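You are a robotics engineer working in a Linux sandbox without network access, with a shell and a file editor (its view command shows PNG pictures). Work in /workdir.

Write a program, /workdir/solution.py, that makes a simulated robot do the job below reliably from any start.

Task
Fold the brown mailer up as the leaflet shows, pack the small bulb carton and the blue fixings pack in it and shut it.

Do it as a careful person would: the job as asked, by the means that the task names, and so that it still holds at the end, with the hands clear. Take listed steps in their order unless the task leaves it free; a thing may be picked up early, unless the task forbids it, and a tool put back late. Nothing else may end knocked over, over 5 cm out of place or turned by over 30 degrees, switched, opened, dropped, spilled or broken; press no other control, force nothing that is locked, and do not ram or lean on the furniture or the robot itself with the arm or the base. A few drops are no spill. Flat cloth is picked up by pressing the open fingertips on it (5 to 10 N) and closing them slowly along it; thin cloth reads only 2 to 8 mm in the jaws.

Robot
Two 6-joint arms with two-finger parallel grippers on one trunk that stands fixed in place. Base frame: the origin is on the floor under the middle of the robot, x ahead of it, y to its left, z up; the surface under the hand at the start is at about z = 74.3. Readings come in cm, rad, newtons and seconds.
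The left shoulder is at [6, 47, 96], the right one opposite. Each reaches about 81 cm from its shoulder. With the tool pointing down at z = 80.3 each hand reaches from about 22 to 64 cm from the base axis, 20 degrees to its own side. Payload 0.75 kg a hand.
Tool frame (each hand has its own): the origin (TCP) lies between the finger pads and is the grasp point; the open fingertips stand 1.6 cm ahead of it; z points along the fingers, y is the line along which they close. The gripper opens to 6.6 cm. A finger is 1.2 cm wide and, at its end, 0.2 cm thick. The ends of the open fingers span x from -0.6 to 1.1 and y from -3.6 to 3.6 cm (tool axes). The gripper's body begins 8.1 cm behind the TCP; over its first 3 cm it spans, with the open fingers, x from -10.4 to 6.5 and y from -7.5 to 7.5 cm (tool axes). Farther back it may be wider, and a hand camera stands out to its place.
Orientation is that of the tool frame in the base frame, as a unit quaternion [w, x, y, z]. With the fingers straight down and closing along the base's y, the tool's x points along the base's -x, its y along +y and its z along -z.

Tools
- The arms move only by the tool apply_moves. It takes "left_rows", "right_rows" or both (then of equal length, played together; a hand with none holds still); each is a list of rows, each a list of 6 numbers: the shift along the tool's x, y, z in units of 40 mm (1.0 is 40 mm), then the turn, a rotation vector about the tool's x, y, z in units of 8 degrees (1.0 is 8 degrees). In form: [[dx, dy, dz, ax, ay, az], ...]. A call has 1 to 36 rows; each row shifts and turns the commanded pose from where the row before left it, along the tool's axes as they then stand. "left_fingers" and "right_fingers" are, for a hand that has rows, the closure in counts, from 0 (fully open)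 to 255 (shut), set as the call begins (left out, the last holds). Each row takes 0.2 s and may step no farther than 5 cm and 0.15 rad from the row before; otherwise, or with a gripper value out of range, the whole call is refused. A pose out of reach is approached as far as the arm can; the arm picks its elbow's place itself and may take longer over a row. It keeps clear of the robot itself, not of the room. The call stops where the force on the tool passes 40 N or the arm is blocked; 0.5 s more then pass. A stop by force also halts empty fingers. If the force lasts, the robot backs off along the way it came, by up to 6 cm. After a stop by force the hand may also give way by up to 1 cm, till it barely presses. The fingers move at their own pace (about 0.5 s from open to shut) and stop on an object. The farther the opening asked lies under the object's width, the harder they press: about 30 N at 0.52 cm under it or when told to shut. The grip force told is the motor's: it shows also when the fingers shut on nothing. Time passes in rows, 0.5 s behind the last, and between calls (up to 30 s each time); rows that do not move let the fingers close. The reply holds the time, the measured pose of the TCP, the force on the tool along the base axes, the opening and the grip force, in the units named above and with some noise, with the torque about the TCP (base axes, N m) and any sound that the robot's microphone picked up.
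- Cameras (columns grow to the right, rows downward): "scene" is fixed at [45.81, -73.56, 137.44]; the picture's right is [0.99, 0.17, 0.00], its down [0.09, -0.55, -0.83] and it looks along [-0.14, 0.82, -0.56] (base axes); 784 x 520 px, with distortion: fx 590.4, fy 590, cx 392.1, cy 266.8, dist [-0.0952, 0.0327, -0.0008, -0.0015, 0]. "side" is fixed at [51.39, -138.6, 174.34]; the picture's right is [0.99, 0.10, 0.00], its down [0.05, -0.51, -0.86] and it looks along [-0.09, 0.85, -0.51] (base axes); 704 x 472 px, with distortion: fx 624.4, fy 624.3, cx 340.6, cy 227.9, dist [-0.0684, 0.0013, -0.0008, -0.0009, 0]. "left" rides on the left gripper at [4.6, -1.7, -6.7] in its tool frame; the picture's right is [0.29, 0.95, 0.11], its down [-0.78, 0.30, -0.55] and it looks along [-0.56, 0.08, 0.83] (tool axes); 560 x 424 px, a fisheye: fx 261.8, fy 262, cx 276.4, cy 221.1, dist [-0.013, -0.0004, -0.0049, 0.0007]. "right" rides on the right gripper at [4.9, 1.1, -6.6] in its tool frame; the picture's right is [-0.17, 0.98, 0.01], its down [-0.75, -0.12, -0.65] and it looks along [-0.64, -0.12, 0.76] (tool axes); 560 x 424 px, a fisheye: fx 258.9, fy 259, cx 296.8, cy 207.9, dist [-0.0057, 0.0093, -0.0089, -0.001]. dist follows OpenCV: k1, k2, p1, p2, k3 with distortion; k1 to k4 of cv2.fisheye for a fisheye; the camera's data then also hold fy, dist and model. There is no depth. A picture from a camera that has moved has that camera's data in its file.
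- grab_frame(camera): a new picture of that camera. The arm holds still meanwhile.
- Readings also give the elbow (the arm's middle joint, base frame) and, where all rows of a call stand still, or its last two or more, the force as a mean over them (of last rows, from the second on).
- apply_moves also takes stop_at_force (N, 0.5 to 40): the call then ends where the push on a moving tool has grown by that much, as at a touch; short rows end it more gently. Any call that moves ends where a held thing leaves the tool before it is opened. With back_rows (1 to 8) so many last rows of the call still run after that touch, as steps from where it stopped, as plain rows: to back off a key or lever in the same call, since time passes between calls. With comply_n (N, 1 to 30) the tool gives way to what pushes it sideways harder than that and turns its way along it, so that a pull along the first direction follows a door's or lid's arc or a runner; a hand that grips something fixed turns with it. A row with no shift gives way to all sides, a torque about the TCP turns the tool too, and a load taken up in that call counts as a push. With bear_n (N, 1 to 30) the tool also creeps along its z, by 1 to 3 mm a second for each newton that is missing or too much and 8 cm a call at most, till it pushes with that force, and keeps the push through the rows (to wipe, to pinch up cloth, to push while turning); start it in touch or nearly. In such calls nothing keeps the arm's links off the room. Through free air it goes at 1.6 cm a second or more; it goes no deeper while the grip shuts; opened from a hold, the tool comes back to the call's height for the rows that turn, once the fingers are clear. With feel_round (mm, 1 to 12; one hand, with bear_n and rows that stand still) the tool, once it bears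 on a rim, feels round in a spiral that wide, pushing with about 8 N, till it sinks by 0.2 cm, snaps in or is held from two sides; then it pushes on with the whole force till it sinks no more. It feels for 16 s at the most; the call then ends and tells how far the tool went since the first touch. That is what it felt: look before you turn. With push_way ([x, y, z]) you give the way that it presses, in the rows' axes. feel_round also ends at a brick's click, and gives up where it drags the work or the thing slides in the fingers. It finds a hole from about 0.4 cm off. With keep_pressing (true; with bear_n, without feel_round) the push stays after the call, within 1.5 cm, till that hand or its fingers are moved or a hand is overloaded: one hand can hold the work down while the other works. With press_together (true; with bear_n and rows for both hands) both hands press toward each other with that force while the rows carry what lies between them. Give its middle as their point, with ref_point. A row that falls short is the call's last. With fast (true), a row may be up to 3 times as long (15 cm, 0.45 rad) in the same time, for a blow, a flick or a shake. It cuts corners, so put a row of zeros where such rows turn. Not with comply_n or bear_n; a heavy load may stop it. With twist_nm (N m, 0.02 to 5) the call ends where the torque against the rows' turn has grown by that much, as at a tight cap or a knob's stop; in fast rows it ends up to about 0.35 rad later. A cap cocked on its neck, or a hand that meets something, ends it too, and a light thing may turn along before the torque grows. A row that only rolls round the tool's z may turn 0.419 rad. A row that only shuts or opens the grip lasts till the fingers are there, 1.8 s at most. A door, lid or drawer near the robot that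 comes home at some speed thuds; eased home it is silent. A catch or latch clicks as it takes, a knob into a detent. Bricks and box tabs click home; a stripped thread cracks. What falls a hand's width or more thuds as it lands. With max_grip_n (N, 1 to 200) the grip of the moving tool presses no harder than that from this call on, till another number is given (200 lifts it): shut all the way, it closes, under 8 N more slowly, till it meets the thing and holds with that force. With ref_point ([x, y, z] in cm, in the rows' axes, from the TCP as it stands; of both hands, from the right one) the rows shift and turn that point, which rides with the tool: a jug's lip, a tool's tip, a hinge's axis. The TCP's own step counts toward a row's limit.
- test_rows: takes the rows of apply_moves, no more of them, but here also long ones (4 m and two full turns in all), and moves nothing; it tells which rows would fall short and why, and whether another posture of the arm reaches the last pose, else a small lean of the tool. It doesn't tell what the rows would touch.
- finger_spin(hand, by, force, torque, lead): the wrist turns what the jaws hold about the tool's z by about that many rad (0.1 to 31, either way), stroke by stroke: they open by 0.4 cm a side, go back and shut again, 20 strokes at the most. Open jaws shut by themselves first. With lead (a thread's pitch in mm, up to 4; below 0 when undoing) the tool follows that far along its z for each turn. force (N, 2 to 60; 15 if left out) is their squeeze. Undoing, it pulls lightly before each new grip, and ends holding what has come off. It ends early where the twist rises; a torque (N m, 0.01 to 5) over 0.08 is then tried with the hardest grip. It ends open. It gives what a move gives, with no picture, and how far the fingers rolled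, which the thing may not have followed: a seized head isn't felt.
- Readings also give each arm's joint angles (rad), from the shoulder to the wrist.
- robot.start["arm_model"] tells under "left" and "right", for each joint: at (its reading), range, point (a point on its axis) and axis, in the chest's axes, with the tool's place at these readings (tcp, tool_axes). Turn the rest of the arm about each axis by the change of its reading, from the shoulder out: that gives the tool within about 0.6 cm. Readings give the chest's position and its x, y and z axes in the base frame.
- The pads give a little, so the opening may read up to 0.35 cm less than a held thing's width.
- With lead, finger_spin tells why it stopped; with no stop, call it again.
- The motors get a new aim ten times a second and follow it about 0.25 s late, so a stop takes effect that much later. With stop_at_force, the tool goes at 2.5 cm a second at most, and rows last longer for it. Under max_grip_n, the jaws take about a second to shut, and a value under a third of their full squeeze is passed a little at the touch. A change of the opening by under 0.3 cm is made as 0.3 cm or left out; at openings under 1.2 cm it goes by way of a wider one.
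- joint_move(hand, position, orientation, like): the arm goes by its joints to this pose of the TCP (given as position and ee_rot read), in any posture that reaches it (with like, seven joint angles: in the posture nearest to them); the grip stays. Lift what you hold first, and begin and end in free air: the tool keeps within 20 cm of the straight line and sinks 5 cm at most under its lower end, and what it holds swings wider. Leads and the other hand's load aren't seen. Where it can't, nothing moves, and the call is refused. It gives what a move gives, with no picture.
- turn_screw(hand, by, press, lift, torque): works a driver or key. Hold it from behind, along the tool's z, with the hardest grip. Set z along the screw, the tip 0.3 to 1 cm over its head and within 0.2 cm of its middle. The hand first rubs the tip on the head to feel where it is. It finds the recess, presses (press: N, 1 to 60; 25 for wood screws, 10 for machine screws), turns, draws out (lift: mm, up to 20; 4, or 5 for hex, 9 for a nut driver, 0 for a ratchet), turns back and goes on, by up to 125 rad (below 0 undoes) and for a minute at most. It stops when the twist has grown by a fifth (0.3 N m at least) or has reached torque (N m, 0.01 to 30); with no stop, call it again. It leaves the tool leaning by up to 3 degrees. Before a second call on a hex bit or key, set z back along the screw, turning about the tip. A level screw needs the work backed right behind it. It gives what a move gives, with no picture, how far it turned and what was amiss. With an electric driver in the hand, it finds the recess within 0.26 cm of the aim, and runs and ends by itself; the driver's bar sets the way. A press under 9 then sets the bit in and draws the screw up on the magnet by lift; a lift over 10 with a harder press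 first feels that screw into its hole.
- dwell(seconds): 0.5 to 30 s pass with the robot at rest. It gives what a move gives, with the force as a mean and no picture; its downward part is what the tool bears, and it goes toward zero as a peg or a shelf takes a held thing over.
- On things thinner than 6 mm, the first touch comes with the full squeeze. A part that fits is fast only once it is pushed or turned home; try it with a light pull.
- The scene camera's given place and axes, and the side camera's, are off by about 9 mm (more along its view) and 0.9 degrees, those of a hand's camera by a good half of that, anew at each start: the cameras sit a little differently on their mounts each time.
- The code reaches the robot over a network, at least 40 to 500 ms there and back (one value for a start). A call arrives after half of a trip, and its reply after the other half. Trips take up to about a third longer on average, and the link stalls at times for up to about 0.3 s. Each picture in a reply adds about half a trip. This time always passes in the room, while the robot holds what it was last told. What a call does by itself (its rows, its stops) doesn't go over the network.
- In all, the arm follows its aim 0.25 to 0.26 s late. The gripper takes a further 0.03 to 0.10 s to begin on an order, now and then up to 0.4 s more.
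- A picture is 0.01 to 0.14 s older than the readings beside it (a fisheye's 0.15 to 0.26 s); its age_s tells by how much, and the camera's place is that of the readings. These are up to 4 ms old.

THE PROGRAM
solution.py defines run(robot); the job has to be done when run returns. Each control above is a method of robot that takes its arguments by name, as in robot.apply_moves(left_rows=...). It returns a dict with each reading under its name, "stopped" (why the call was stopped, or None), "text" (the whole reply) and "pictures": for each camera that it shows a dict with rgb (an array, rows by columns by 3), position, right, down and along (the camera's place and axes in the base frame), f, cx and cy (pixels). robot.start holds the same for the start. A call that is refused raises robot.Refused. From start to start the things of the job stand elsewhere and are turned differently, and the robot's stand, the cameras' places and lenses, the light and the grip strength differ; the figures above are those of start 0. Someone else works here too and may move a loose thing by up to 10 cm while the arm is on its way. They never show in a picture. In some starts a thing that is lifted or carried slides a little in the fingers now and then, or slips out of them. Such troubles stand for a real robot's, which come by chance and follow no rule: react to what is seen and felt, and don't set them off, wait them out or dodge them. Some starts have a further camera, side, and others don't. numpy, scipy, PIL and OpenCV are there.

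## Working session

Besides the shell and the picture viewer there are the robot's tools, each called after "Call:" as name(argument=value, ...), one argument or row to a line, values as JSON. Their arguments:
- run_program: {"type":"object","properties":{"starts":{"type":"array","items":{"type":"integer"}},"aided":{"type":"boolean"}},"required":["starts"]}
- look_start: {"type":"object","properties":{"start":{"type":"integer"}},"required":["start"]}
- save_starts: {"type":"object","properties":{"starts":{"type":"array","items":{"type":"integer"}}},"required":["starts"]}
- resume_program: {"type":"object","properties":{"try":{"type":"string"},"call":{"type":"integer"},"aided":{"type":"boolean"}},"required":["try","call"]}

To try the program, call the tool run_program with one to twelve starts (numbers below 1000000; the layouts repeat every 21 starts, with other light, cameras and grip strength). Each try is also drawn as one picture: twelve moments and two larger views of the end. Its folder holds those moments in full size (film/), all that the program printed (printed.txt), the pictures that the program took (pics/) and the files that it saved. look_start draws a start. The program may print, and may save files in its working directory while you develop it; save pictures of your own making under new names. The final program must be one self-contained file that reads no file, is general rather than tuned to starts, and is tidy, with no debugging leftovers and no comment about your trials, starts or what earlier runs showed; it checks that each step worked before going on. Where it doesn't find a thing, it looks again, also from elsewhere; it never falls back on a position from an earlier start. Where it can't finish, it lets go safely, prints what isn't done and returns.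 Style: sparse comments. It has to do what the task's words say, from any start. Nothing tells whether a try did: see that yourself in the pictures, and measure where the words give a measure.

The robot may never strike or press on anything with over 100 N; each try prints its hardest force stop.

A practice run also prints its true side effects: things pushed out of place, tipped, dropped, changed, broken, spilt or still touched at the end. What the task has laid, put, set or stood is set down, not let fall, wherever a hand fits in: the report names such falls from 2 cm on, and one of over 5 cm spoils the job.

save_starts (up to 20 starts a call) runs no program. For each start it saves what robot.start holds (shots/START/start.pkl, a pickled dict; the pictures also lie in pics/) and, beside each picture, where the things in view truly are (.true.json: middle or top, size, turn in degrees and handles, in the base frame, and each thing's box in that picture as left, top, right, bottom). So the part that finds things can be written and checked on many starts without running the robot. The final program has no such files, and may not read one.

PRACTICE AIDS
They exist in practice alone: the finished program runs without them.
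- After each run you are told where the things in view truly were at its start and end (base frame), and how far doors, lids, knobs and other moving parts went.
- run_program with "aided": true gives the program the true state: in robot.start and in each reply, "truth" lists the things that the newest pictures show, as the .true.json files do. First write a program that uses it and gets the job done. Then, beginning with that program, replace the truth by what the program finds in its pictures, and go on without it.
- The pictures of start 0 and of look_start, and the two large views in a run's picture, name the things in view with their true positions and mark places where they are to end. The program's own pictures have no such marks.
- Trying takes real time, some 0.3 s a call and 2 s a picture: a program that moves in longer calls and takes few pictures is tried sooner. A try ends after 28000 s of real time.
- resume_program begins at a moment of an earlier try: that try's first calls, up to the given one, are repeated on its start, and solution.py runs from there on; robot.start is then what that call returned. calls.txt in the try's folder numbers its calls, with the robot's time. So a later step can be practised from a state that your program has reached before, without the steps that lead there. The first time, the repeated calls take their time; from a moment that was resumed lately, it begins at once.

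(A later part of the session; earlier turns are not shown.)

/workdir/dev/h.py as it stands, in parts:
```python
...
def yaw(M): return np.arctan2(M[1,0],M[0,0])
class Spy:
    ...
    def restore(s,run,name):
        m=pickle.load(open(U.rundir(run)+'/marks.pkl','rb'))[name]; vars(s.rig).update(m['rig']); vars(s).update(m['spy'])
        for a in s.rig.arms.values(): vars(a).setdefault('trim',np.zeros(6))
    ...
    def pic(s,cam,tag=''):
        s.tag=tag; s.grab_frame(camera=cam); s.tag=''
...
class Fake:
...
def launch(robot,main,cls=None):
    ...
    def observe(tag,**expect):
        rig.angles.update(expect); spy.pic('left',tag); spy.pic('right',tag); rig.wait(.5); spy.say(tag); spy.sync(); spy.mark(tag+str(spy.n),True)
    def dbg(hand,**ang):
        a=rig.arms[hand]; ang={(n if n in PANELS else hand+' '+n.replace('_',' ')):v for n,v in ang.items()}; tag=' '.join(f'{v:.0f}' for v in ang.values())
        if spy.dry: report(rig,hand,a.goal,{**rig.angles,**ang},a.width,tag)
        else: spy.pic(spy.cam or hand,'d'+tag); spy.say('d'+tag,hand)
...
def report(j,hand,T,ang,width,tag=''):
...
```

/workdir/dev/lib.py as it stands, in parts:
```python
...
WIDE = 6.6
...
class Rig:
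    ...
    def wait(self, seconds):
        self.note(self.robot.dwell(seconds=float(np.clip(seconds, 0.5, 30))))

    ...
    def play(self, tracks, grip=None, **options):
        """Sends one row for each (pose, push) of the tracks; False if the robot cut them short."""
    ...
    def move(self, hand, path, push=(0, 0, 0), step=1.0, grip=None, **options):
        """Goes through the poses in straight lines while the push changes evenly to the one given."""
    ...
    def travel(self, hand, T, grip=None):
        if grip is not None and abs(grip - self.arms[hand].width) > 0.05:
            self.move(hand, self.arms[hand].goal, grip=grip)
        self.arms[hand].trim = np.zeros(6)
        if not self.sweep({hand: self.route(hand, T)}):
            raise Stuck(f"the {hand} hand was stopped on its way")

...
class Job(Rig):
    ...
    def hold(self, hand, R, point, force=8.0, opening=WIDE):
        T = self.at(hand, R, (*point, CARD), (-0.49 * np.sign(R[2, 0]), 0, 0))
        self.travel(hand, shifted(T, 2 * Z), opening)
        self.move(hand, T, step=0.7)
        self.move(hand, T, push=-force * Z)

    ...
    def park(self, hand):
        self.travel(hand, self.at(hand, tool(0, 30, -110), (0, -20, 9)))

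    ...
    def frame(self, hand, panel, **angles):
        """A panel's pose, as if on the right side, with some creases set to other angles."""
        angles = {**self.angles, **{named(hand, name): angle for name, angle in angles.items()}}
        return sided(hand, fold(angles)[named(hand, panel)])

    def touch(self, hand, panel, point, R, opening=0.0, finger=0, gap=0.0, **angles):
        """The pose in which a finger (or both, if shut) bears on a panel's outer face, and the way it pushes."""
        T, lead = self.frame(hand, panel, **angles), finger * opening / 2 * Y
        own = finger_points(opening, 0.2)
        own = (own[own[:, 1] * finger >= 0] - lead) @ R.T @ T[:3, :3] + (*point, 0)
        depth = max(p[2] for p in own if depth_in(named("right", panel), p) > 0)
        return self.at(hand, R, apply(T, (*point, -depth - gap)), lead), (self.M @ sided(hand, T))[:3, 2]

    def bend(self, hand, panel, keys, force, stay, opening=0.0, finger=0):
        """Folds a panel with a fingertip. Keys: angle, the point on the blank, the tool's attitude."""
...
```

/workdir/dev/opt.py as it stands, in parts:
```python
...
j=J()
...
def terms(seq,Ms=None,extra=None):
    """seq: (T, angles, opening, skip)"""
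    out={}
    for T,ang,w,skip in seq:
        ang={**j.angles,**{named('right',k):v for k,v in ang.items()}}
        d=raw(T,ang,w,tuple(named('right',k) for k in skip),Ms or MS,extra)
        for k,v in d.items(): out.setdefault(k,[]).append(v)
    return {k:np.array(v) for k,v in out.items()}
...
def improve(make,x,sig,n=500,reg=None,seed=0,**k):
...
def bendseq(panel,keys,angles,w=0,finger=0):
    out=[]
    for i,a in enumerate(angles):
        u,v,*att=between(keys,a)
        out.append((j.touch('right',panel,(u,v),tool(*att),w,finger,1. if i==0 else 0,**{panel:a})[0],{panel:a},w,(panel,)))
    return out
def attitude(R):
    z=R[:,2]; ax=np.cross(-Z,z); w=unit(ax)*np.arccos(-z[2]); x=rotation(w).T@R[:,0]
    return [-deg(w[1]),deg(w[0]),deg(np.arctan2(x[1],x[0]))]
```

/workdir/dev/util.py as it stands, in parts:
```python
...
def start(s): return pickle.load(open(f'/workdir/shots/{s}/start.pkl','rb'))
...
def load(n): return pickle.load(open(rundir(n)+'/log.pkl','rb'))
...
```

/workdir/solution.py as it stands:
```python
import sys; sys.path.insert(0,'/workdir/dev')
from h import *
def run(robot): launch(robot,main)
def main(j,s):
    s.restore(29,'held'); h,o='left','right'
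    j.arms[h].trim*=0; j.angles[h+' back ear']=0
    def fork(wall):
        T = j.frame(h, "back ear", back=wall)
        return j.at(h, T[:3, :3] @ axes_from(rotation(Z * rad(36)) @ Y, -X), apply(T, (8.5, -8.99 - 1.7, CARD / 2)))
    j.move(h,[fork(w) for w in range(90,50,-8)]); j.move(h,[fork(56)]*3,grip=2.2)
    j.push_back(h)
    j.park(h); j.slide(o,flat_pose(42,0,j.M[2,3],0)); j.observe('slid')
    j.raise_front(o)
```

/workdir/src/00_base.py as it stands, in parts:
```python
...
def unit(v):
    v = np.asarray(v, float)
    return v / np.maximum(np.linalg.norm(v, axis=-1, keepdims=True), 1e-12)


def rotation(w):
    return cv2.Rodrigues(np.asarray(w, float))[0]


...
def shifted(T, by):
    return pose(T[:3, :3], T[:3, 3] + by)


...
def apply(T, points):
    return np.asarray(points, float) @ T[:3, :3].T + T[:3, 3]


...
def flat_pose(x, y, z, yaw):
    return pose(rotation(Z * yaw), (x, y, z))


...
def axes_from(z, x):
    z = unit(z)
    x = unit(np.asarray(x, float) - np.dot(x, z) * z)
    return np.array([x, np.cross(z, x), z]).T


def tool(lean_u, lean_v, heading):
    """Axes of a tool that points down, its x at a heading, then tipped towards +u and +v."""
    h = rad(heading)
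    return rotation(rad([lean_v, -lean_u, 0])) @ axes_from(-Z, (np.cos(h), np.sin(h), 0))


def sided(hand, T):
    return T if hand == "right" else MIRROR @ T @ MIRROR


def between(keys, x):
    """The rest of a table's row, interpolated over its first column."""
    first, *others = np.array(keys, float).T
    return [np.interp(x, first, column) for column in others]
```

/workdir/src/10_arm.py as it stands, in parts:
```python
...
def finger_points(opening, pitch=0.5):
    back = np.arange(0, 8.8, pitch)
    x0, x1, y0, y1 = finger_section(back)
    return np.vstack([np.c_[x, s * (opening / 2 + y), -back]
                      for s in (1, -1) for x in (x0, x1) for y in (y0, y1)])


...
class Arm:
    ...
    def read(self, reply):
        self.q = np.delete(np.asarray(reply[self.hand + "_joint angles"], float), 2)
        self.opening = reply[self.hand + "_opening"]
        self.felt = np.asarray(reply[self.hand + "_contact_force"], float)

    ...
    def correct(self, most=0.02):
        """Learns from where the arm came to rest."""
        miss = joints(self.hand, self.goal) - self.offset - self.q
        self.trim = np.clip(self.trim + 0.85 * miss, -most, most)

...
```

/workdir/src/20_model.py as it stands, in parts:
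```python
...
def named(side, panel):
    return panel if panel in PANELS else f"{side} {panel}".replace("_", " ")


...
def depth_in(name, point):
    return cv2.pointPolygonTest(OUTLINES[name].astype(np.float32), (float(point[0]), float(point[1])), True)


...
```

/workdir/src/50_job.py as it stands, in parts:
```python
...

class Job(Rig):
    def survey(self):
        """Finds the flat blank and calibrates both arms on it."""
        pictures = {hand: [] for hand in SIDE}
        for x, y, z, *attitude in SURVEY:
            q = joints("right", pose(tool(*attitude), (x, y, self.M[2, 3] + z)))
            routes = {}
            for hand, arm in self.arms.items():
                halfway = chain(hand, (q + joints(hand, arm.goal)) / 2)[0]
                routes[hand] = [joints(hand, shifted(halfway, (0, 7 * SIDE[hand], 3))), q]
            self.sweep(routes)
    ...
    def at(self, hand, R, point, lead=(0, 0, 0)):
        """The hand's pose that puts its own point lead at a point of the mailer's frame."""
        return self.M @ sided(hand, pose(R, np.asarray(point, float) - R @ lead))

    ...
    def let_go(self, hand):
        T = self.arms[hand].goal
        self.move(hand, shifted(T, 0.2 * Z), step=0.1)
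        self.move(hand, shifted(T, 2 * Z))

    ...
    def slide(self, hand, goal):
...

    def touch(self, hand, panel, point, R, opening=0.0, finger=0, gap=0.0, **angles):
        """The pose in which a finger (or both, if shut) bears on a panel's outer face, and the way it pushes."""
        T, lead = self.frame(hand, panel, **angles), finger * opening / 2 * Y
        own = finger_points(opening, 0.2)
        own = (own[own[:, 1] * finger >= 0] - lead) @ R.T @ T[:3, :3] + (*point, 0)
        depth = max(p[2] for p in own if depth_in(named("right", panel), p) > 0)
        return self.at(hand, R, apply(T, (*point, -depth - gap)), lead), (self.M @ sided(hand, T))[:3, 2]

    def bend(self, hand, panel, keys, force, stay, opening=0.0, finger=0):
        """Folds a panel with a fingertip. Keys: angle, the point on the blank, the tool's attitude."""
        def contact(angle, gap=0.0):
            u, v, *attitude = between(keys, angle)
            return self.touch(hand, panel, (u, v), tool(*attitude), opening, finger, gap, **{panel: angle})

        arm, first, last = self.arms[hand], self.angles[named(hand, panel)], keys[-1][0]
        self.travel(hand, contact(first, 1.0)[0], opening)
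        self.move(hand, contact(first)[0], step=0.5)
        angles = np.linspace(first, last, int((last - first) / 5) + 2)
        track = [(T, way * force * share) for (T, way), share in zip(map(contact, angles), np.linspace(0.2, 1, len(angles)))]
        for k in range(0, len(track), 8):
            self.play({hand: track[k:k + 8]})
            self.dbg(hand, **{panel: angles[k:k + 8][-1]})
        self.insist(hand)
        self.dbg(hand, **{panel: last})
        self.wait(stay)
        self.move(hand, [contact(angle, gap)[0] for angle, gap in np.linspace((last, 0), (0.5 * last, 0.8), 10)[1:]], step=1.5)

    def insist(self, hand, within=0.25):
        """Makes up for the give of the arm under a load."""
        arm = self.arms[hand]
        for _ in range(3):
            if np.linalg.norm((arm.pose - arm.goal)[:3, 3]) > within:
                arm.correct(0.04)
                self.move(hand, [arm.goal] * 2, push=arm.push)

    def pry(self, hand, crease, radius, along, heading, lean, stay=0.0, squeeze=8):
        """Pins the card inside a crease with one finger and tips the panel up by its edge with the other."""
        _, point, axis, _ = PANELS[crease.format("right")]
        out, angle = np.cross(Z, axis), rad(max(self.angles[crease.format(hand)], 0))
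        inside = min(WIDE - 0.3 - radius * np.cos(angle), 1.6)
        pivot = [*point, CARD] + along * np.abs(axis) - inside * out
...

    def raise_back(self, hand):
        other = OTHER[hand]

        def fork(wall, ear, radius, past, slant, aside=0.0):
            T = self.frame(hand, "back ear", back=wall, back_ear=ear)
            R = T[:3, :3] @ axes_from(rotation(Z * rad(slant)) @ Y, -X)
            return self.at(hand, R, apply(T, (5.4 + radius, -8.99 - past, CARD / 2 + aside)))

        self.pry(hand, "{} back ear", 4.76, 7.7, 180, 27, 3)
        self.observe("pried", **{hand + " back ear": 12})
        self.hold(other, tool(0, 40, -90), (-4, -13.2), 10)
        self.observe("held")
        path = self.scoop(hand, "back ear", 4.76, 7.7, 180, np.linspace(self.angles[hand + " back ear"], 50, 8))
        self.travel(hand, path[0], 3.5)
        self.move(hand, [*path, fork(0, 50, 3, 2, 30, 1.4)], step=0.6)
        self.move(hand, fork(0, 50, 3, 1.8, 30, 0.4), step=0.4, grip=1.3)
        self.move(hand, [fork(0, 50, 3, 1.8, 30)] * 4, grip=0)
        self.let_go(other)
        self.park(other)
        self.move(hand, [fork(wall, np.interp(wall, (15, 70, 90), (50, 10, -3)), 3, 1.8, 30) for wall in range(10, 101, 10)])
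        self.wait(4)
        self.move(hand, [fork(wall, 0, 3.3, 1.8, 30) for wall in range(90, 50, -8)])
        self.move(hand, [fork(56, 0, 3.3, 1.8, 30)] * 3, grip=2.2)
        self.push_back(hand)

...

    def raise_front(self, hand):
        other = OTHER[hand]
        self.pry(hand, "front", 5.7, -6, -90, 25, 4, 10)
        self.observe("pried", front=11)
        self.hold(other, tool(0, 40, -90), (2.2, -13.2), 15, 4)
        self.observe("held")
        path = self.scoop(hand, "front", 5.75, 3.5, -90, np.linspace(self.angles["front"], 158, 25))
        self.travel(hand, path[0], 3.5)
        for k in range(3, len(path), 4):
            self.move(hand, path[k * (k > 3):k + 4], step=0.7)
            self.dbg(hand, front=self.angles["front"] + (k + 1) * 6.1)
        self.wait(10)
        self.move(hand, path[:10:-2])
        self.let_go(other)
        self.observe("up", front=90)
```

```bash
cd /workdir; dev/mk 6 <<'E'
BACK=[(45,10,-7.5,-24,67,-118),(70,10,-7.5,-12,64,-103),(110,10,-7.5,-3,62,-95),(156,10,-7.5,5,50,-87)]
FRONT=[(75,-10,-3.5,20,6,-90),(156,-10,-3.5,28,6,-90)]
BE=[(0,8.2,-12.4,0,53,0),(70,8.2,-12.4,9,49,-7),(152,8.2,-12.4,19,51,-27)]
FE=[(0,-8.2,-12.4,12,0,-43),(152,-8.2,-12.4,3,4,-39)]
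def main(j,s):
    s.restore(30,'up194'); h,o='right','left'
    j.hold(o, tool(0, 40, -90), (0, -14.2), 18, 3)
    j.bend(h,'front',FRONT,6,8); j.observe('F',front=90)
    j.bend(h,'back',BACK,6,8,WIDE,-1); j.observe('B',back=90)
    j.bend(h,'back_ear',BE,2,8); j.observe('be',**{'right back ear':88})
    j.bend(h,'front_ear',FE,2,8); j.observe('fe',**{'right front ear':88})
    j.park(h); s.pic('scene'); j.observe('end')
E
```

```text
116 q345 -0.5 0.67 -0.2 room 0.46 hands 6.1 plat 9.8 tab 9.2/4.3 xmax 42 body F 6.7 fing F 0.0
156 q345 -0.6 0.61 -0.1 room 0.39 hands 5.7 plat 11.1 tab 6.3/2.1 xmax 43 body rfe 7.1 fing F 0.0
156 q345 -0.6 0.61 -0.1 room 0.39 hands 5.7 plat 11.1 tab 6.3/2.1 xmax 43 body rfe 7.1 fing F 0.0Traceback (most recent call last):
  File "<string>", line 5, in <module>
    solution.run(h.Fake(6))
    ~~~~~~~~~~~~^^^^^^^^^^^
  File "/workdir/solution.py", line 3, in run
    def run(robot): launch(robot,main)
                    ~~~~~~^^^^^^^^^^^^
  File "/workdir/dev/h.py", line 107, in launch
    Arm.row=spyrow; spy.dry=True; main(rig,spy); print('calls',spy.n,'time',round(robot.t)); return
                                  ~~~~^^^^^^^^^
  File "/workdir/solution.py", line 12, in main
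    j.bend(h,'back',BACK,6,8,WIDE,-1); j.observe('B',back=90)
    ~~~~~~^^^^^^^^^^^^^^^^^^^^^^^^^^^
  File "/workdir/dev/lib.py", line 743, in bend
    self.travel(hand, contact(first, 1.0)[0], opening)
    ~~~~~~~~~~~^^^^^^^^^^^^^^^^^^^^^^^^^^^^^^^^^^^^^^^
  File "/workdir/dev/lib.py", line 665, in travel
    if not self.sweep({hand: self.route(hand, T)}):
                             ~~~~~~~~~~^^^^^^^^^
  File "/workdir/dev/lib.py", line 659, in route
    raise Stuck(f"the {hand} hand finds no clear way")
lib.Stuck: the right hand finds no clear way
```

```bash
cd /workdir; cat > /tmp/t.py <<'E'
import sys; sys.path[:0]=['/workdir/dev','/workdir']
from h import *
import solution as S
def main(j,s):
    s.restore(30,'up194'); h='right'; print(j.angles['back'])
    j.hold('left', tool(0, 40, -90), (0, -14.2), 18, 3)
    for a,g in ((75,1),(75,0),(100,0),(130,0),(156,0)):
        u,v,*att=between(S.BACK,a); T,_=j.touch(h,'back',(u,v),tool(*att),WIDE,-1,g,back=a); report(j,h,T,{**j.angles,'back':a},WIDE,str(a))
launch(Fake(6),main)
E
python3 /tmp/t.py
```

```text
74.8
75 q345 1.4 1.13 -1.8 room 0.20 hands 20.2 plat 24.3 tab 3.0/3.8 xmax 57 body rw 0.8 fing 
75 q345 1.4 1.12 -1.8 room 0.23 hands 20.1 plat 23.3 tab 3.2/4.1 xmax 56 body rw 0.8 fing B 0.0 rbe 0.2 L 0.2 rw 0.3
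100 q345 1.5 1.00 -2.1 room 0.32 hands 20.3 plat 20.4 tab 3.2/4.3 xmax 53 body rw 0.7 fing B 0.0 rbe 0.2 L 0.6 rw 0.7
130 q345 1.5 0.83 -2.3 room 0.40 hands 20.2 plat 17.5 tab 3.0/3.5 xmax 50 body rw 0.5 fing B -0.0 rfe 0.3 rbe 0.4 rw 0.8
156 q345 1.6 0.66 -2.5 room 0.43 hands 19.6 plat 15.1 tab 1.9/1.3 xmax 48 body ri 1.6 fing rw -1.0 F -0.5 rfe -0.5 B 0.0 rbe 0.5 L 0.5
calls 198 time 5
```

```bash
cd /workdir/dev; cat > a_wall.py <<'E'
from opt import *
import sys
def reg(x):
    r=(np.diff(x[:,3:],axis=0)**2).sum()/2e4
    for a in (45,60,80,100,130,156):
        n=j.frame('right','back',back=a)[:3,2]; r+=20*max(0,least-tool(*between(x,a)[2:])[:,2]@n)
    return r
sig=[0,0,0,6,6,10]; Ms=[flat_pose(32,-4,74,.08),flat_pose(35,0,74,-.08),flat_pose(35,-4,74,.08)]; j.angles.update({'right back ear':8,'right inner':8})
A=[48,50,60,70,90,110,130,145,156]
sk=lambda q:[(T,a,w,('back','back ear','lid')) for T,a,w,_ in q]
if sys.argv[1]=='b':
    least=0
    k=[(45,10,-7.5,-24,67,-118),(75,10,-7.5,-12,64,-103),(110,10,-7.5,-3,62,-95),(156,10,-7.5,5,50,-87)]
    for w in (WIDE,5): improve(lambda x:sk(bendseq('back',x,A,w,-1)),k,sig,n=900,reg=reg,Ms=Ms)
else:
    least=.35
    for k in ([(45,10,-7.5,-45,50,-120),(75,10,-7.5,-35,50,-110),(110,10,-7.5,-15,40,-95),(156,10,-7.5,0,20,-87)],[(45,10,-7.5,-45,50,-150),(75,10,-7.5,-35,50,-150),(110,10,-7.5,-15,40,-140),(156,10,-7.5,0,20,-120)]):
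        improve(lambda x:sk(bendseq('back',x,A)),k,sig,n=900,reg=reg,Ms=Ms)
E
time (python3 a_wall.py b > /tmp/b.txt & python3 a_wall.py f; wait; cat /tmp/b.txt)
```

```text
[[45.0, 10.0, -7.5, -65.0, 12.7, -77.9], [75.0, 10.0, -7.5, -35.0, 19.9, -80.3], [110.0, 10.0, -7.5, -37.4, 21.0, -81.6], [156.0, 10.0, -7.5, -38.5, 19.7, -81.0]] {'j': -2.9, 'body': -1.2, 'tab': -0.4, 'plat': 17.0, 'fing': -0.5}
[[45.0, 10.0, -7.5, -65.4, 3.8, -95.9], [75.0, 10.0, -7.5, -35.5, 22.4, -93.5], [110.0, 10.0, -7.5, -32.0, 23.9, -94.2], [156.0, 10.0, -7.5, -28.9, 25.3, -92.2]] {'j': -2.9, 'body': -1.8, 'tab': -0.3, 'plat': 15.1, 'fing': -0.3}
[[45.0, 10.0, -7.5, -30.7, 70.2, -111.0], [75.0, 10.0, -7.5, -23.5, 67.2, -96.1], [110.0, 10.0, -7.5, -2.3, 54.3, -68.2], [156.0, 10.0, -7.5, 0.8, 42.5, -136.3]] {'j': -0.1, 'body': 0.2, 'tab': 0.9, 'plat': 8.2, 'fing': -0.7}
[[45.0, 10.0, -7.5, -23.2, 68.4, -121.0], [75.0, 10.0, -7.5, -9.4, 74.0, -122.4], [110.0, 10.0, -7.5, 1.5, 74.5, -115.9], [156.0, 10.0, -7.5, -33.4, 45.6, -156.1]] {'j': 1.3, 'body': 0.9, 'tab': 0.8, 'plat': 10.8, 'fing': 0.7}
real	0m29.900s
user	0m56.099s
sys	0m0.048s
```

```bash
cd /workdir/dev; cat > a_wall.py <<'E'
from opt import *
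import sys
def reg(x):
    r=(np.diff(x[:,3:],axis=0)**2).sum()/2e4
    for a,least in ((45,-.05),(60,0),(80,.1),(100,.25),(130,.35),(156,.35)):
        n=j.frame('right','back',back=a)[:3,2]; r+=20*max(0,least-tool(*between(x,a)[2:])[:,2]@n)
    return r
sig=[0,0,0,6,6,10]; Ms=[flat_pose(32,-4,74,.08),flat_pose(35,0,74,-.08),flat_pose(35,-4,74,.08)]; j.angles.update({'right back ear':8,'right inner':8})
A=[48,50,60,70,80,90,100,110,120,130,145,156]
sk=lambda q:[(T,a,w,('back','back ear','lid')) for T,a,w,_ in q]
for hd in eval(sys.argv[1]):
    k=[(45,9.8,-7.5,-35,55,hd),(80,9.8,-7.5,-25,55,hd),(115,9.8,-7.5,-10,50,hd),(156,9.8,-7.5,-5,40,hd)]
    improve(lambda x:sk(bendseq('back',x,A)),k,sig,n=700,reg=reg,Ms=Ms)
E
time (python3 a_wall.py "(-160,-135,170)" > /tmp/b.txt & python3 a_wall.py "(-70,-40,-10)"; wait; cat /tmp/b.txt)
```

```text
[[45.0, 9.8, -7.5, -42.8, 55.8, -105.9], [80.0, 9.8, -7.5, -38.3, 61.6, -101.4], [115.0, 9.8, -7.5, -27.1, 49.2, -90.0], [156.0, 9.8, -7.5, -12.8, 43.8, -86.1]] {'j': -1.3, 'body': -0.4, 'tab': -1.3, 'plat': 12.2, 'fing': -1.5}
[[45.0, 9.8, -7.5, -28.6, 57.5, -60.4], [80.0, 9.8, -7.5, -34.4, 61.1, -36.9], [115.0, 9.8, -7.5, -30.4, 44.7, -35.0], [156.0, 9.8, -7.5, -27.3, 38.1, -37.5]] {'j': 0.2, 'body': -0.2, 'tab': -1.1, 'plat': 14.5, 'fing': -1.0}
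[[45.0, 9.8, -7.5, -29.5, 57.5, -64.8], [80.0, 9.8, -7.5, -31.2, 65.5, -13.6], [115.0, 9.8, -7.5, -14.8, 57.1, -4.9], [156.0, 9.8, -7.5, -6.6, 48.8, -1.2]] {'j': -0.9, 'body': -0.1, 'tab': -1.1, 'plat': 7.5, 'fing': -1.2}
[[45.0, 9.8, -7.5, -37.9, 36.9, -203.4], [80.0, 9.8, -7.5, -28.5, 59.6, -187.3], [115.0, 9.8, -7.5, -25.8, 49.7, -179.0], [156.0, 9.8, -7.5, -16.2, 46.8, -175.3]] {'j': -0.8, 'body': -1.1, 'tab': -1.4, 'plat': 13.5, 'fing': -1.6}
[[45.0, 9.8, -7.5, -41.8, 56.2, -106.8], [80.0, 9.8, -7.5, -39.0, 58.9, -112.2], [115.0, 9.8, -7.5, -29.6, 52.4, -114.3], [156.0, 9.8, -7.5, -25.3, 45.0, -114.1]] {'j': -1.2, 'body': -0.4, 'tab': -1.3, 'plat': 14.9, 'fing': -1.5}
[[45.0, 9.8, -7.5, -38.9, 36.6, 158.0], [80.0, 9.8, -7.5, -27.9, 59.6, 174.6], [115.0, 9.8, -7.5, -27.8, 50.9, 171.0], [156.0, 9.8, -7.5, -24.4, 43.0, 171.7]] {'j': -0.9, 'body': -1.0, 'tab': -1.4, 'plat': 14.6, 'fing': -1.5}
real	0m49.076s
user	1m36.715s
sys	0m0.115s
```

```bash
cd /workdir/dev; cat > a_wall.py <<'E'
from opt import *
import sys
def reg(x):
    r=(np.diff(x[:,3:],axis=0)**2).sum()/3e4
    for a,least in ((45,-.1),(60,-.1),(80,-.05),(100,0),(130,.1),(156,.1)):
        n=j.frame('right','back',back=a)[:3,2]; r+=20*max(0,least-tool(*between(x,a)[2:])[:,2]@n)
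    return r
sig=[0,0,0,5,5,8]; Ms=[flat_pose(32,-4,74,.08),flat_pose(35,0,74,-.08),flat_pose(35,-4,74,.08)]; j.angles.update({'right back ear':0,'right inner':8})
A=[48,50,60,70,80,90,100,110,120,130,145,156]
sk=lambda q:[(T,a,w,('back','back ear','lid')) for T,a,w,_ in q]
for w in eval(sys.argv[1]):
    k=[[45.0, 9.8, -7.6, -23.2, 68.4, -121.0], [75.0, 9.8, -7.6, -9.4, 74.0, -122.4], [110.0, 9.9, -7.6, 1.5, 74.5, -115.9], [156.0, 10.0, -7.6, -33.4, 45.6, -156.1]]
    x=improve(lambda x:sk(bendseq('back',x,A,w,-1)),k,sig,n=1500,reg=reg,Ms=Ms)
    for a,v in terms(sk(bendseq('back',x,A,w,-1)),Ms).items(): print(a,np.round(v,1))
E
time (python3 a_wall.py "(6.6,)" > /tmp/b.txt & python3 a_wall.py "(5,)"; wait; cat /tmp/b.txt)
```

```text
[[45.0, 9.8, -7.6, -17.0, 66.8, -130.4], [75.0, 9.8, -7.6, -5.8, 71.4, -129.6], [110.0, 9.9, -7.6, -2.0, 84.0, -121.2], [156.0, 10.0, -7.6, -32.3, 28.0, -235.7]] {'j': 1.5, 'body': 0.5, 'tab': 0.4, 'plat': 11.8, 'fing': 0.1}
j [1.8 2.1 2.4 2.7 2.7 2.6 2.4 2.2 3.  3.2 2.5 1.5]
body [1.  1.2 1.3 1.4 1.6 1.9 1.2 0.5 1.3 1.8 4.1 5.9]
tab [1.  1.7 2.2 2.5 2.5 2.  1.2 0.4 2.  3.3 2.2 1.2]
plat [19.  18.  17.  15.9 15.  14.2 13.  11.8 12.6 14.7 17.  16.8]
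fing [3.3 0.9 1.5 2.1 2.6 3.  1.5 0.1 0.3 2.1 1.9 2.2]
[[45.0, 9.8, -7.6, -14.5, 68.9, -136.8], [75.0, 9.8, -7.6, -1.2, 73.5, -134.7], [110.0, 9.9, -7.6, -1.2, 85.1, -126.7], [156.0, 10.0, -7.6, -30.0, 31.6, -227.2]] {'j': 1.7, 'body': 1.1, 'tab': 1.1, 'plat': 11.7, 'fing': 0.7}
j [2.  2.3 2.6 2.9 2.9 2.8 2.6 2.3 3.2 3.4 2.7 1.7]
body [1.3 1.4 1.6 1.7 1.9 2.1 1.8 1.1 1.2 1.6 4.  5.8]
tab [1.2 1.9 2.4 2.7 2.7 2.4 1.9 1.1 2.4 3.8 3.  1.5]
plat [18.2 17.3 16.1 14.9 14.  13.3 12.6 11.7 12.2 14.4 16.7 16.8]
fing [3.6 1.3 1.8 2.3 2.8 3.2 3.  0.7 0.8 2.1 1.7 2.6]
real	0m29.825s
user	0m58.891s
sys	0m0.072s
```

```bash
cd /workdir/dev; sed -i "s/('back','back ear','lid'))/('back','back ear','lid')+('wing',)*(a['back']>100))/; s/3e4/1e4/; s/n=1500/n=700/" a_wall.py; (python3 a_wall.py "(6.6,)" > /tmp/b.txt & python3 a_wall.py "(5.3,)"; wait; cat /tmp/b.txt)
```

```text
[[45.0, 9.8, -7.6, -15.8, 67.4, -133.3], [75.0, 9.8, -7.6, -6.3, 75.6, -125.1], [110.0, 9.9, -7.6, -6.7, 74.4, -116.8], [156.0, 10.0, -7.6, -13.3, 61.6, -120.3]] {'j': 1.8, 'body': 1.1, 'tab': 0.9, 'plat': 10.9, 'fing': 1.0}
j [1.8 2.1 2.3 2.5 2.6 2.7 2.8 2.9 3.1 3.2 3.4 3.4]
body [1.1 1.3 1.5 1.8 1.9 1.8 1.7 1.6 1.8 1.8 2.3 2.3]
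tab [0.9 1.7 2.  2.2 2.  2.1 2.  1.8 2.1 2.4 2.5 2.4]
plat [18.8 17.8 16.8 15.8 14.9 14.1 13.1 12.2 11.8 11.5 11.1 10.9]
fing [3.4 1.  1.5 2.  2.4 2.9 1.6 7.7 7.9 7.6 6.  4.3]
[[45.0, 9.8, -7.6, -13.4, 70.2, -136.8], [75.0, 9.8, -7.6, -8.9, 76.7, -124.8], [110.0, 9.9, -7.6, -13.4, 74.7, -115.1], [156.0, 10.0, -7.6, -19.4, 59.3, -118.7]] {'j': 1.9, 'body': 1.4, 'tab': 1.0, 'plat': 11.2, 'fing': 1.2}
j [1.9 2.2 2.4 2.4 2.5 2.6 2.7 2.7 3.  3.1 3.3 3.3]
body [1.4 1.6 1.7 1.9 2.  1.9 1.9 2.1 2.4 2.2 3.  3.1]
tab [1.  1.7 2.  2.3 2.4 2.5 2.4 2.2 2.7 3.  3.2 2.9]
plat [18.1 17.2 16.4 15.5 14.9 14.4 13.6 12.8 12.5 12.1 11.5 11.2]
fing [3.5 1.2 1.7 2.2 2.6 3.  2.1 7.6 7.6 7.5 6.  4.3]
```

```bash
cd /workdir; python3 - <<'E'
import re
p='src/50_job.py'; s=open(p).read()
def cut(name):
    global s
    a=s.index('    def '+name+'('); m=re.search(r'\n    def ',s[a:]); b=a+m.start()+1 if m else len(s); s=s[:a]+s[b:]
for n in ('touch','bend','insist','scoop','raise_back','push_back','raise_front'): cut(n)
s=s.rstrip('\n')+'''

    def touch(self, hand, panel, point, R, opening=0.0, finger=0, gap=0.0, **angles):
        """The pose in which a finger (or both, if shut) bears on a panel's outer face, and the way it pushes."""
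        T, lead = self.frame(hand, panel, **angles), finger * opening / 2 * Y
        own = finger_points(opening, 0.2)
        own = (own[own[:, 1] * finger >= 0] - lead) @ R.T @ T[:3, :3] + (*point, 0)
        tip = apply(T, (*point, -max(p[2] for p in own if depth_in(named("right", panel), p) > 0)))
        if tip[2] < 0.1:
            tip += R[:, 2] * (0.1 - tip[2]) / R[2, 2]
        return self.at(hand, R, tip - gap * unit(T[:3, 2] * (1, 1, 0)), lead), (self.M @ sided(hand, T))[:3, 2]

    def insist(self, hand, within=0.25):
        """Makes up for the give of the arm under a load."""
        arm = self.arms[hand]
        for _ in range(3):
            if np.linalg.norm((arm.pose - arm.goal)[:3, 3]) > within:
                arm.correct(0.04)
                self.move(hand, [arm.goal] * 2, push=arm.push)

    def bend(self, hand, stroke, stay=None):
        """Folds a panel with a fingertip; given a time to stay, holds it so long and eases it back."""
        panel, opening, finger, force, keys = stroke

        def contact(angle, gap=0.0):
            u, v, *attitude = between(keys, angle)
            return self.touch(hand, panel, (u, v), tool(*attitude), opening, finger, gap, **{panel: angle})

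        first, last = max(self.angles[named(hand, panel)], 2), keys[-1][0]
        ready = contact(first, 1.0)[0]
        self.travel(hand, shifted(ready, -2 * ready[:3, 2]), opening)
        self.move(hand, [ready, contact(first)[0]], step=0.5)
        angles = np.linspace(first, last, int((last - first) / 5) + 2)
        shares = np.linspace(0.2, 1, len(angles))
        track = [(T, way * force * share) for (T, way), share in zip(map(contact, angles), shares)]
        for k in range(0, len(track), 8):
            self.play({hand: track[k:k + 8]})
            self.dbg(hand, **{panel: angles[k:k + 8][-1]})
        if stay is not None:
            self.insist(hand)
            self.dbg(hand, **{panel: last})
            self.wait(stay)
            self.move(hand, [contact(*key)[0] for key in np.linspace((last, 0), (last / 2, 0.8), 10)[1:]], step=1.5)

    def raise_back(self, hand):
        other = OTHER[hand]

        def fork(wall, ear, radius, past, slant, aside=0.0):
            T = self.frame(hand, "back ear", back=wall, back_ear=ear)
            R = T[:3, :3] @ axes_from(rotation(Z * rad(slant)) @ Y, -X)
            return self.at(hand, R, apply(T, (5.4 + radius, -8.99 - past, CARD / 2 + aside)))

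        self.pry(hand, "{} back ear", 4.76, 7.7, 180, 27, 3)
        self.observe("pried", **{hand + " back ear": 12})
        self.hold(other, tool(0, 40, -90), (-4, -13.2), 10)
        self.observe("held")
        self.bend(hand, EAR_UP)
        self.move(hand, fork(0, 50, 3, 2, 30, 1.4), step=0.6)
        self.move(hand, fork(0, 50, 3, 1.8, 30, 0.4), step=0.4, grip=1.3)
        self.move(hand, [fork(0, 50, 3, 1.8, 30)] * 4, grip=0)
        self.let_go(other)
        self.park(other)
        self.move(hand, [fork(wall, np.interp(wall, (15, 70, 90), (50, 10, -3)), 3, 1.8, 30) for wall in range(10, 101, 10)])
        self.wait(4)
        self.move(hand, [fork(wall, 0, 3.3, 1.8, 30) for wall in range(90, 50, -8)])
        self.move(hand, [fork(56, 0, 3.3, 1.8, 30)] * 3, grip=2.2)
        self.move(hand, fork(56, 0, 3.3, 7, 30))
        self.observe("half", back=50, **{hand + " back ear": 8})
        self.hold(other, tool(0, 40, -90), (-4, -13.2), 18)
        self.observe("held")
        self.bend(hand, BACK, 8)
        self.let_go(other)
        self.observe("up", back=90)

    def raise_front(self, hand):
        other = OTHER[hand]
        self.pry(hand, "front", 5.7, -6, -90, 25, 4, 10)
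        self.observe("pried", front=11)
        self.hold(other, tool(0, 40, -90), (1.5, -14.2), 18, 4)
        self.observe("held")
        self.bend(hand, FRONT, 8)
        self.observe("up", front=90)

    def fold_ears(self, hand):
        for stroke in BACK_EAR, FRONT_EAR:
            self.bend(hand, stroke, 8)
            self.observe("ear", **{named(hand, stroke[0]): 88})
'''
s=s.replace('''

class Job(Rig):''','''
# Strokes: panel, opening, finger, last force, and rows of angle, point on the blank, tool attitude.
EAR_UP = ("back_ear", 3.5, -1, 0, [(0, 7.7, -12.6, 0, 40, 180), (50, 7.7, -12.45, 0, 40, 180)])
BACK = ("back", 5.3, -1, 6, [(45, 9.8, -7.6, -13, 69, -136), (75, 9.8, -7.6, -9, 76, -125),
                             (110, 9.9, -7.6, -13, 74, -115), (156, 10, -7.6, -19, 59, -119)])
FRONT = ("front", 3.5, 1, 6, [(0, -10, 2.5, 40, 0, -90), (156, -10, 2.5, 40, 0, -90)])
BACK_EAR = ("back_ear", 0, 0, 2, [(0, 8.2, -12.4, 0, 53, 0), (70, 8.2, -12.4, 9, 49, -7),
                                  (152, 8.2, -12.4, 19, 51, -27)])
FRONT_EAR = ("front_ear", 0, 0, 2, [(0, -8.2, -12.4, 12, 0, -43), (152, -8.2, -12.4, 3, 4, -39)])


class Job(Rig):''')
open(p,'w').write(s)
E
python3 -c "
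import pickle; print({k:v['spy']['n'] for k,v in pickle.load(open('runs/028_start6/marks.pkl','rb')).items()})"; cat runs/028_start6/solution.py | tail -12;  cat runs/029_start6/solution.py | head -12
dev/mk 6 <<'E'
def main(j,s):
    s.restore(28,'p0'); h,o='left','right'
    print(j.M[:3,3],deg(yaw(j.M)),j.angles['left back ear'])
    j.park(o); j.raise_back(h)
    j.park(h); j.slide(o,flat_pose(42,0,j.M[2,3],0)); j.observe('slid')
    j.raise_front(o); j.fold_ears(o)
    j.park(o); s.pic('scene'); j.observe('end')
E
```

```text
     (3,a,5.75,-11.3,.7,-8,5,-92,0,-1),
     (3,a,5.5,-10.3,.7,-8,5,-92,3,-1),
     (3,a,5.5,-10.3,.7,-8,5,-92,7,0),
     (5,35,5.5,-10.3,.7,-2,30,-97,6,2),
     (4,60,5.5,-10.3,.7,0,52,-100,3,2),
     (4,85,5.5,-10.1,1.5,0,57,-97,0,2),
     (4,110,5.3,-9.9,1.7,8,57,-95,0,2)]
    if s.dry: check(j,'right','back',lead,K[2:])
    tr=j.stroke('right','back',lead,K)
    j.travel('right',shifted(tr[0][0],1.7*Z),WIDE); j.approach('right',tr[0][0]); s.say('down','right'); s.mark('down')
    s.steps('right',tr,3,['right','scene'])
    j.wait(6); s.say('end'); s.mark('up')
import sys; sys.path.insert(0,'/workdir/dev')
from h import *
def run(robot): launch(robot,main)
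def main(j,s):
    s.restore(28,'p0'); h,o='left','right'
    j.slide(h,flat_pose(33,4,j.M[2,3],0)); s.say('slid'); s.sync()
    j.pry(h,'{} back ear',4.76,7.7,180,27,3); s.say('pry'); s.sync()
    if s.dry: j.angles[h+' back ear']=11
    a=j.angles[h+' back ear']; w=3.5
    lead=(0,-w/2,0)
    K=[(0,a,5.7,7.7,.6,0,40,180,0,0),
     (3,a,4.7,7.7,.9,0,40,180,0,0),
[36.87  1.76 73.82] -5.028599708423715 0.0
   warn 66: {'ljoint': -0.08}
   warn 67: {'ljoint': -0.08}
   warn 68: {'ljoint': -0.24}
   warn 78: {'ljoint': -0.24}
   warn 79: {'ljoint': -0.13}
45 q345 1.0 0.79 -0.3 room 0.42 hands 21.9 plat 22.6 tab 5.6/2.4 xmax 58 body li 5.0 fing lbe 0.0
50 q345 1.0 0.79 -0.3 room 0.42 hands 21.7 plat 22.6 tab 5.7/2.6 xmax 58 body li 5.2 fing lbe 0.0
   warn 83: {'ljoint': -0.06}
   warn 84: {'ljoint': -0.06}
   warn 85: {'ljoint': -0.06}
   warn 91: {'ltable': 0.88}
   warn 92: {'ltable': 0.8}
   warn 93: {'ltable': 0.8}
   warn 103: {'ltable': 0.8}
84 q345 1.6 1.26 -1.8 room 0.25 hands 19.2 plat 20.2 tab 2.4/3.0 xmax 53 body lw 2.0 fing B 0.0 lbe 0.1
122 q345 1.5 1.22 -1.9 room 0.31 hands 19.0 plat 17.7 tab 2.8/3.4 xmax 51 body lw 2.4 fing lw -0.9 B -0.0 L 0.1 lbe 0.2
156 q345 1.3 1.13 -1.6 room 0.34 hands 18.8 plat 16.8 tab 2.8/2.1 xmax 50 body li 2.9 fing B 0.0 lbe 0.3
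156 q345 1.3 1.13 -1.6 room 0.34 hands 18.8 plat 16.8 tab 2.8/2.1 xmax 50 body li 2.9 fing B 0.0 lbe 0.3
   warn 145: {'rplat': 0.46}
   warn 146: {'rplat': 0.78}
45 q345 -0.8 0.97 0.2 room 0.28 hands 7.8 plat 4.0 tab 6.3/3.2 xmax 36 body F 6.6 fing F -0.0
84 q345 -0.8 0.98 0.1 room 0.29 hands 6.7 plat 6.8 tab 7.7/4.6 xmax 39 body F 6.9 fing F 0.0
122 q345 -0.8 0.96 0.1 room 0.24 hands 4.9 plat 9.7 tab 7.2/4.0 xmax 42 body L 7.1 fing F -0.0
156 q345 -0.8 0.94 0.0 room 0.18 hands 3.2 plat 11.5 tab 5.3/2.1 xmax 44 body L 5.3 fing F 0.0
156 q345 -0.8 0.94 0.0 room 0.18 hands 3.2 plat 11.5 tab 5.3/2.1 xmax 44 body L 5.3 fing F 0.0
36 q345 1.5 0.74 2.4 room 0.42 hands 24.7 plat 16.5 tab 2.6/2.8 xmax 52 body rw 1.6 fing rbe -0.0
75 q345 1.7 0.62 2.3 room 0.42 hands 23.0 plat 13.7 tab 2.7/2.8 xmax 49 body ri 1.9 fing rbe 0.0
113 q345 1.9 0.56 2.3 room 0.36 hands 20.6 plat 12.6 tab 2.4/2.8 xmax 49 body ri 1.9 fing rbe 0.0
152 q345 2.1 0.53 2.3 room 0.33 hands 18.8 plat 13.1 tab 1.9/2.7 xmax 49 body rw 1.2 fing rbe 0.0
152 q345 2.1 0.53 2.3 room 0.33 hands 18.8 plat 13.1 tab 1.9/2.7 xmax 49 body rw 1.2 fing rbe 0.0
36 q345 -0.2 0.75 -1.4 room 0.55 hands 16.4 plat 9.5 tab 10.3/2.9 xmax 42 body L 5.2 fing rfe -0.0
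75 q345 -0.1 0.80 -1.5 room 0.51 hands 15.6 plat 11.4 tab 10.4/2.9 xmax 44 body L 3.3 fing rfe -0.1
113 q345 -0.0 0.88 -1.6 room 0.44 hands 13.2 plat 12.6 tab 10.5/2.9 xmax 45 body rw 2.2 fing rfe -0.1
152 q345 0.0 0.94 -1.6 room 0.39 hands 11.2 plat 12.5 tab 10.4/2.9 xmax 45 body rw 2.3 fing rfe -0.0 F 0.7
152 q345 0.0 0.94 -1.6 room 0.39 hands 11.2 plat 12.5 tab 10.4/2.9 xmax 45 body rw 2.3 fing rfe -0.0 F 0.7
calls 185 time 227Traceback (most recent call last):
  File "<string>", line 2, in <module>
    import pickle; print({k:v['spy']['n'] for k,v in pickle.load(open('runs/028_start6/marks.pkl','rb')).items()})
                                                     ~~~~~~~~~~~^^^^^^^^^^^^^^^^^^^^^^^^^^^^^^^^^^^^^^^^
ModuleNotFoundError: No module named 'lib'
```

```bash
cd /workdir; dev/mk 6 <<'E' | grep -v q345
def main(j,s):
    s.restore(28,'p0'); h,o='left','right'
    j.park(o); j.slide(h,flat_pose(33,4,j.M[2,3],0)); j.observe('slid'); j.raise_back(h)
    j.park(h); j.slide(o,flat_pose(42,0,j.M[2,3],0)); j.observe('slid')
    j.raise_front(o); j.fold_ears(o)
    j.park(o); s.pic('scene'); j.observe('end')
E
```

```text
   warn 98: {'ljoint': -0.01}
   warn 100: {'ltable': 0.88}
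   warn 101: {'ltable': 0.8}
   warn 102: {'ltable': 0.8}
   warn 112: {'ltable': 0.8}
   warn 154: {'rplat': 0.46}
   warn 155: {'rplat': 0.78}
calls 194 time 236
```

Call:
resume_program(
  try="028_start6",
  call=59,
  aided=true,
)

```text
start 6: the program ran to its end; ended at 272 s after 107 calls; force stops 0; side effects: spares box left side is still touched; picture: runs/031_start6/film.png
truly, at the start (base frame, cm): brown mailer middle [36.0, 5.0, 74.0], turned -97.0 degrees; small bulb carton middle [30.2, -29.1, 75.6], turned -107.0 degrees; brown mailer inside top [36.4, 5.0, 74.2], turned -97.0 degrees; blue fixings pack middle [34.4, 39.0, 74.8], turned -94.0 degrees; brown mailer left wall top middle [37.8, 20.4, 74.0], turned to 0.0 degrees (shut 90.0, open 0.0); brown mailer left inner wall middle [38.2, 23.6, 74.0], turned to 0.0 degrees (shut 90.0, open 0.0); brown mailer left outer wall middle [37.4, 17.2, 74.0], turned to -0.0 degrees (shut 90.0, open 0.0); brown mailer left front ear middle [29.2, 17.3, 74.0], turned to -0.0 degrees (shut 90.0, open 0.0); brown mailer left back ear middle [45.4, 15.4, 74.0], turned to 0.0 degrees (shut 90.0, open 0.0); brown mailer front wall middle [27.8, 6.0, 74.0], turned to 0.0 degrees (shut 90.0, open 0.0); brown mailer back wall middle [44.3, 4.1, 74.0], turned to -0.0 degrees (shut 90.0, open 0.0); brown mailer left lid wing middle [53.6, 13.4, 74.0], turned to 0.0 degrees (shut 90.0, open 0.0); brown mailer right front ear middle [26.6, -5.3, 74.0], turned to -0.0 degrees (shut 90.0, open 0.0); brown mailer right outer wall middle [34.6, -7.1, 74.0], turned to -0.0 degrees (shut 90.0, open 0.0); brown mailer right wall top middle [34.2, -10.3, 74.0], turned to 0.0 degrees (shut 90.0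, open 0.0); brown mailer right inner wall middle [33.9, -13.5, 74.0], turned to 0.0 degrees (shut 90.0, open 0.0)
truly, at the end (base frame, cm): brown mailer middle [40.1, 1.2, 74.1], turned -77.0 degrees; small bulb carton middle [30.2, -29.1, 75.6], turned -107.0 degrees; brown mailer inside top [40.5, 1.3, 74.2], turned -77.0 degrees; blue fixings pack middle [34.4, 39.0, 74.8], turned -94.0 degrees; brown mailer left wall top middle [36.7, 16.3, 74.0], turned to 0.4 degrees (shut 90.0, open 0.0); brown mailer left outer wall middle [37.4, 13.2, 74.0], turned to -0.0 degrees (shut 90.0, open 0.0); brown mailer front wall middle [32.0, -0.6, 74.6], turned to 10.9 degrees (shut 90.0, open 0.0); brown mailer left inner wall middle [36.0, 19.4, 74.4], turned to 6.6 degrees (shut 90.0, open 0.0); brown mailer left back ear middle [44.5, 13.8, 76.3], turned to 6.2 degrees (shut 90.0, open 0.0); brown mailer left front ear middle [29.7, 10.5, 74.6], turned to 0.4 degrees (shut 90.0, open 0.0); brown mailer right front ear middle [34.6, -11.6, 74.6], turned to 1.2 degrees (shut 90.0, open 0.0); brown mailer left lid wing middle [50.3, 14.1, 82.3], turned to 1.3 degrees (shut 90.0, open 0.0); brown mailer back wall middle [47.2, 2.8, 76.2], turned to 48.2 degrees (shut 90.0, open 0.0); brown mailer right outer wall middle [42.7, -10.7, 74.1], turned to 0.0 degrees (shut 90.0, open 0.0); brown mailer lid middle [52.6, 4.0, 82.3], turned to -0.4 degrees (shut 90.0, open 0.0); brown mailer right wall top middle [43.4, -13.9, 74.1], turned to 0.6 degrees (shut 90.0, open 0.0)
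truly, parts that move: brown mailer left wall top turns from 90 (shut) to 0 (open) degrees: 0 at the start, 0 to 0.5 on the way, 0.4 at the end; brown mailer left inner wall turns from 90 (shut) to 0 (open) degrees: 0 at the start, 0 to 6.6 on the way, 6.6 at the end; brown mailer left outer wall turns from 90 (shut) to 0 (open) degrees: -0 at the start, -0 to 0.3 on the way, -0 at the end; brown mailer left front ear turns from 90 (shut) to 0 (open) degrees: -0 at the start, -0 to 0.5 on the way, 0.4 at the end; brown mailer left back ear turns from 90 (shut) to 0 (open) degrees: 0 at the start, -2.9 to 47.8 on the way, 6.2 at the end; brown mailer front wall turns from 90 (shut) to 0 (open) degrees: 0 at the start, 0 to 28.2 on the way, 10.9 at the end; brown mailer back wall turns from 90 (shut) to 0 (open) degrees: -0 at the start, -0 to 102.3 on the way, 48.2 at the end; brown mailer left lid wing turns from 90 (shut) to 0 (open) degrees: 0 at the start, -10.8 to 1.4 on the way, 1.3 at the end
```

```bash
cd /workdir; dev/o -c scene -z 24 -n 4 -w 400 -s=-16:
```

```text
== runs/031_start6
69 slid dM 1.1,-1.3,0.1,-3.8 li=7 ri=7
83 pried dM 0.1,0.1,0.1,-0.2 lbe=15
89 held
95 d50 l 7.9,10.2,3.5 lag 3,2,-3 F 1,1,-5 g3.53 dM 0.0,0.0,0.4,-0.2 tilt2 lbe=36 rbe=2 rfe=2 ro=2
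109 half dM 0.4,0.6,0.1,0.0 B=50 lbe=6 rw=1 ro=0
115 held dM 0.0,0.0,0.0,0.0 rfe=-0
120 d84 l 4.5,7.3,6.1 lag 2,-2,-1 F 7,-2,-7 g5.33 B=79
122 d122 l 1.8,7.7,5.8 lag 5,1,0 F 8,-1,-2 g5.11 dM -0.6,0.3,0.0,2.6 B=102 L=-2 lw=-3
124 d156 l 1.3,7.7,5.1 lag 19,3,9 F 4,2,6 g5.15 dM -1.1,0.4,0.0,4.2 L=-8 lw=-10
128 d156 l 0.4,7.9,4.5 lag 10,5,2 F 13,5,13 g5.22 dM -1.9,0.6,0.0,7.4 B=99
135 up dM -2.9,0.6,0.5,10.5 tilt3 B=55 L=-1 lw=1 rfe=2 ro=2
145 slid dM -1.6,0.9,0.1,11.4 B=48 rfe=1 ro=0
157 pried dM 0.5,0.2,0.1,-0.3 F=11
164 held dM 0.0,0.0,0.1,-0.0
 ! 166 None ["right hand OOR: row 14 (row 14: the arm would meet the robot's body; short by 2.2 cm and 0.087 rad)"]
Traceback (most recent call last):
 File "/workdir/dev/h.py", line 110, in launch
 try: main(rig,spy)
 ~~~~^^^^^^^^^
 File "solution.py", line 8, in main
 j.raise_front(o); j.fold_ears(o)
 ~~~~~~~~~~~~~^^^
 File "/workdir/dev/lib.py", line 843, in raise_front
 self.bend(hand, FRONT, 8)
 ~~~~~~~~~^^^^^^^^^^^^^^^^
 File "/workdir/dev/lib.py", line 793, in bend
 self.travel(hand, shifted(ready, -2 * ready[:3, 2]), opening)
 ~~~~~~~~~~~^^^^^^^^^^^^^^^^^^^^^^^^^^^^^^^^^^^^^^^^^^^^^^^^^^
 File "/workdir/dev/lib.py", line 666, in travel
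 raise Stuck(f"the {hand} hand was stopped on its way")
lib.Stuck: the right hand was stopped on its way

5
```

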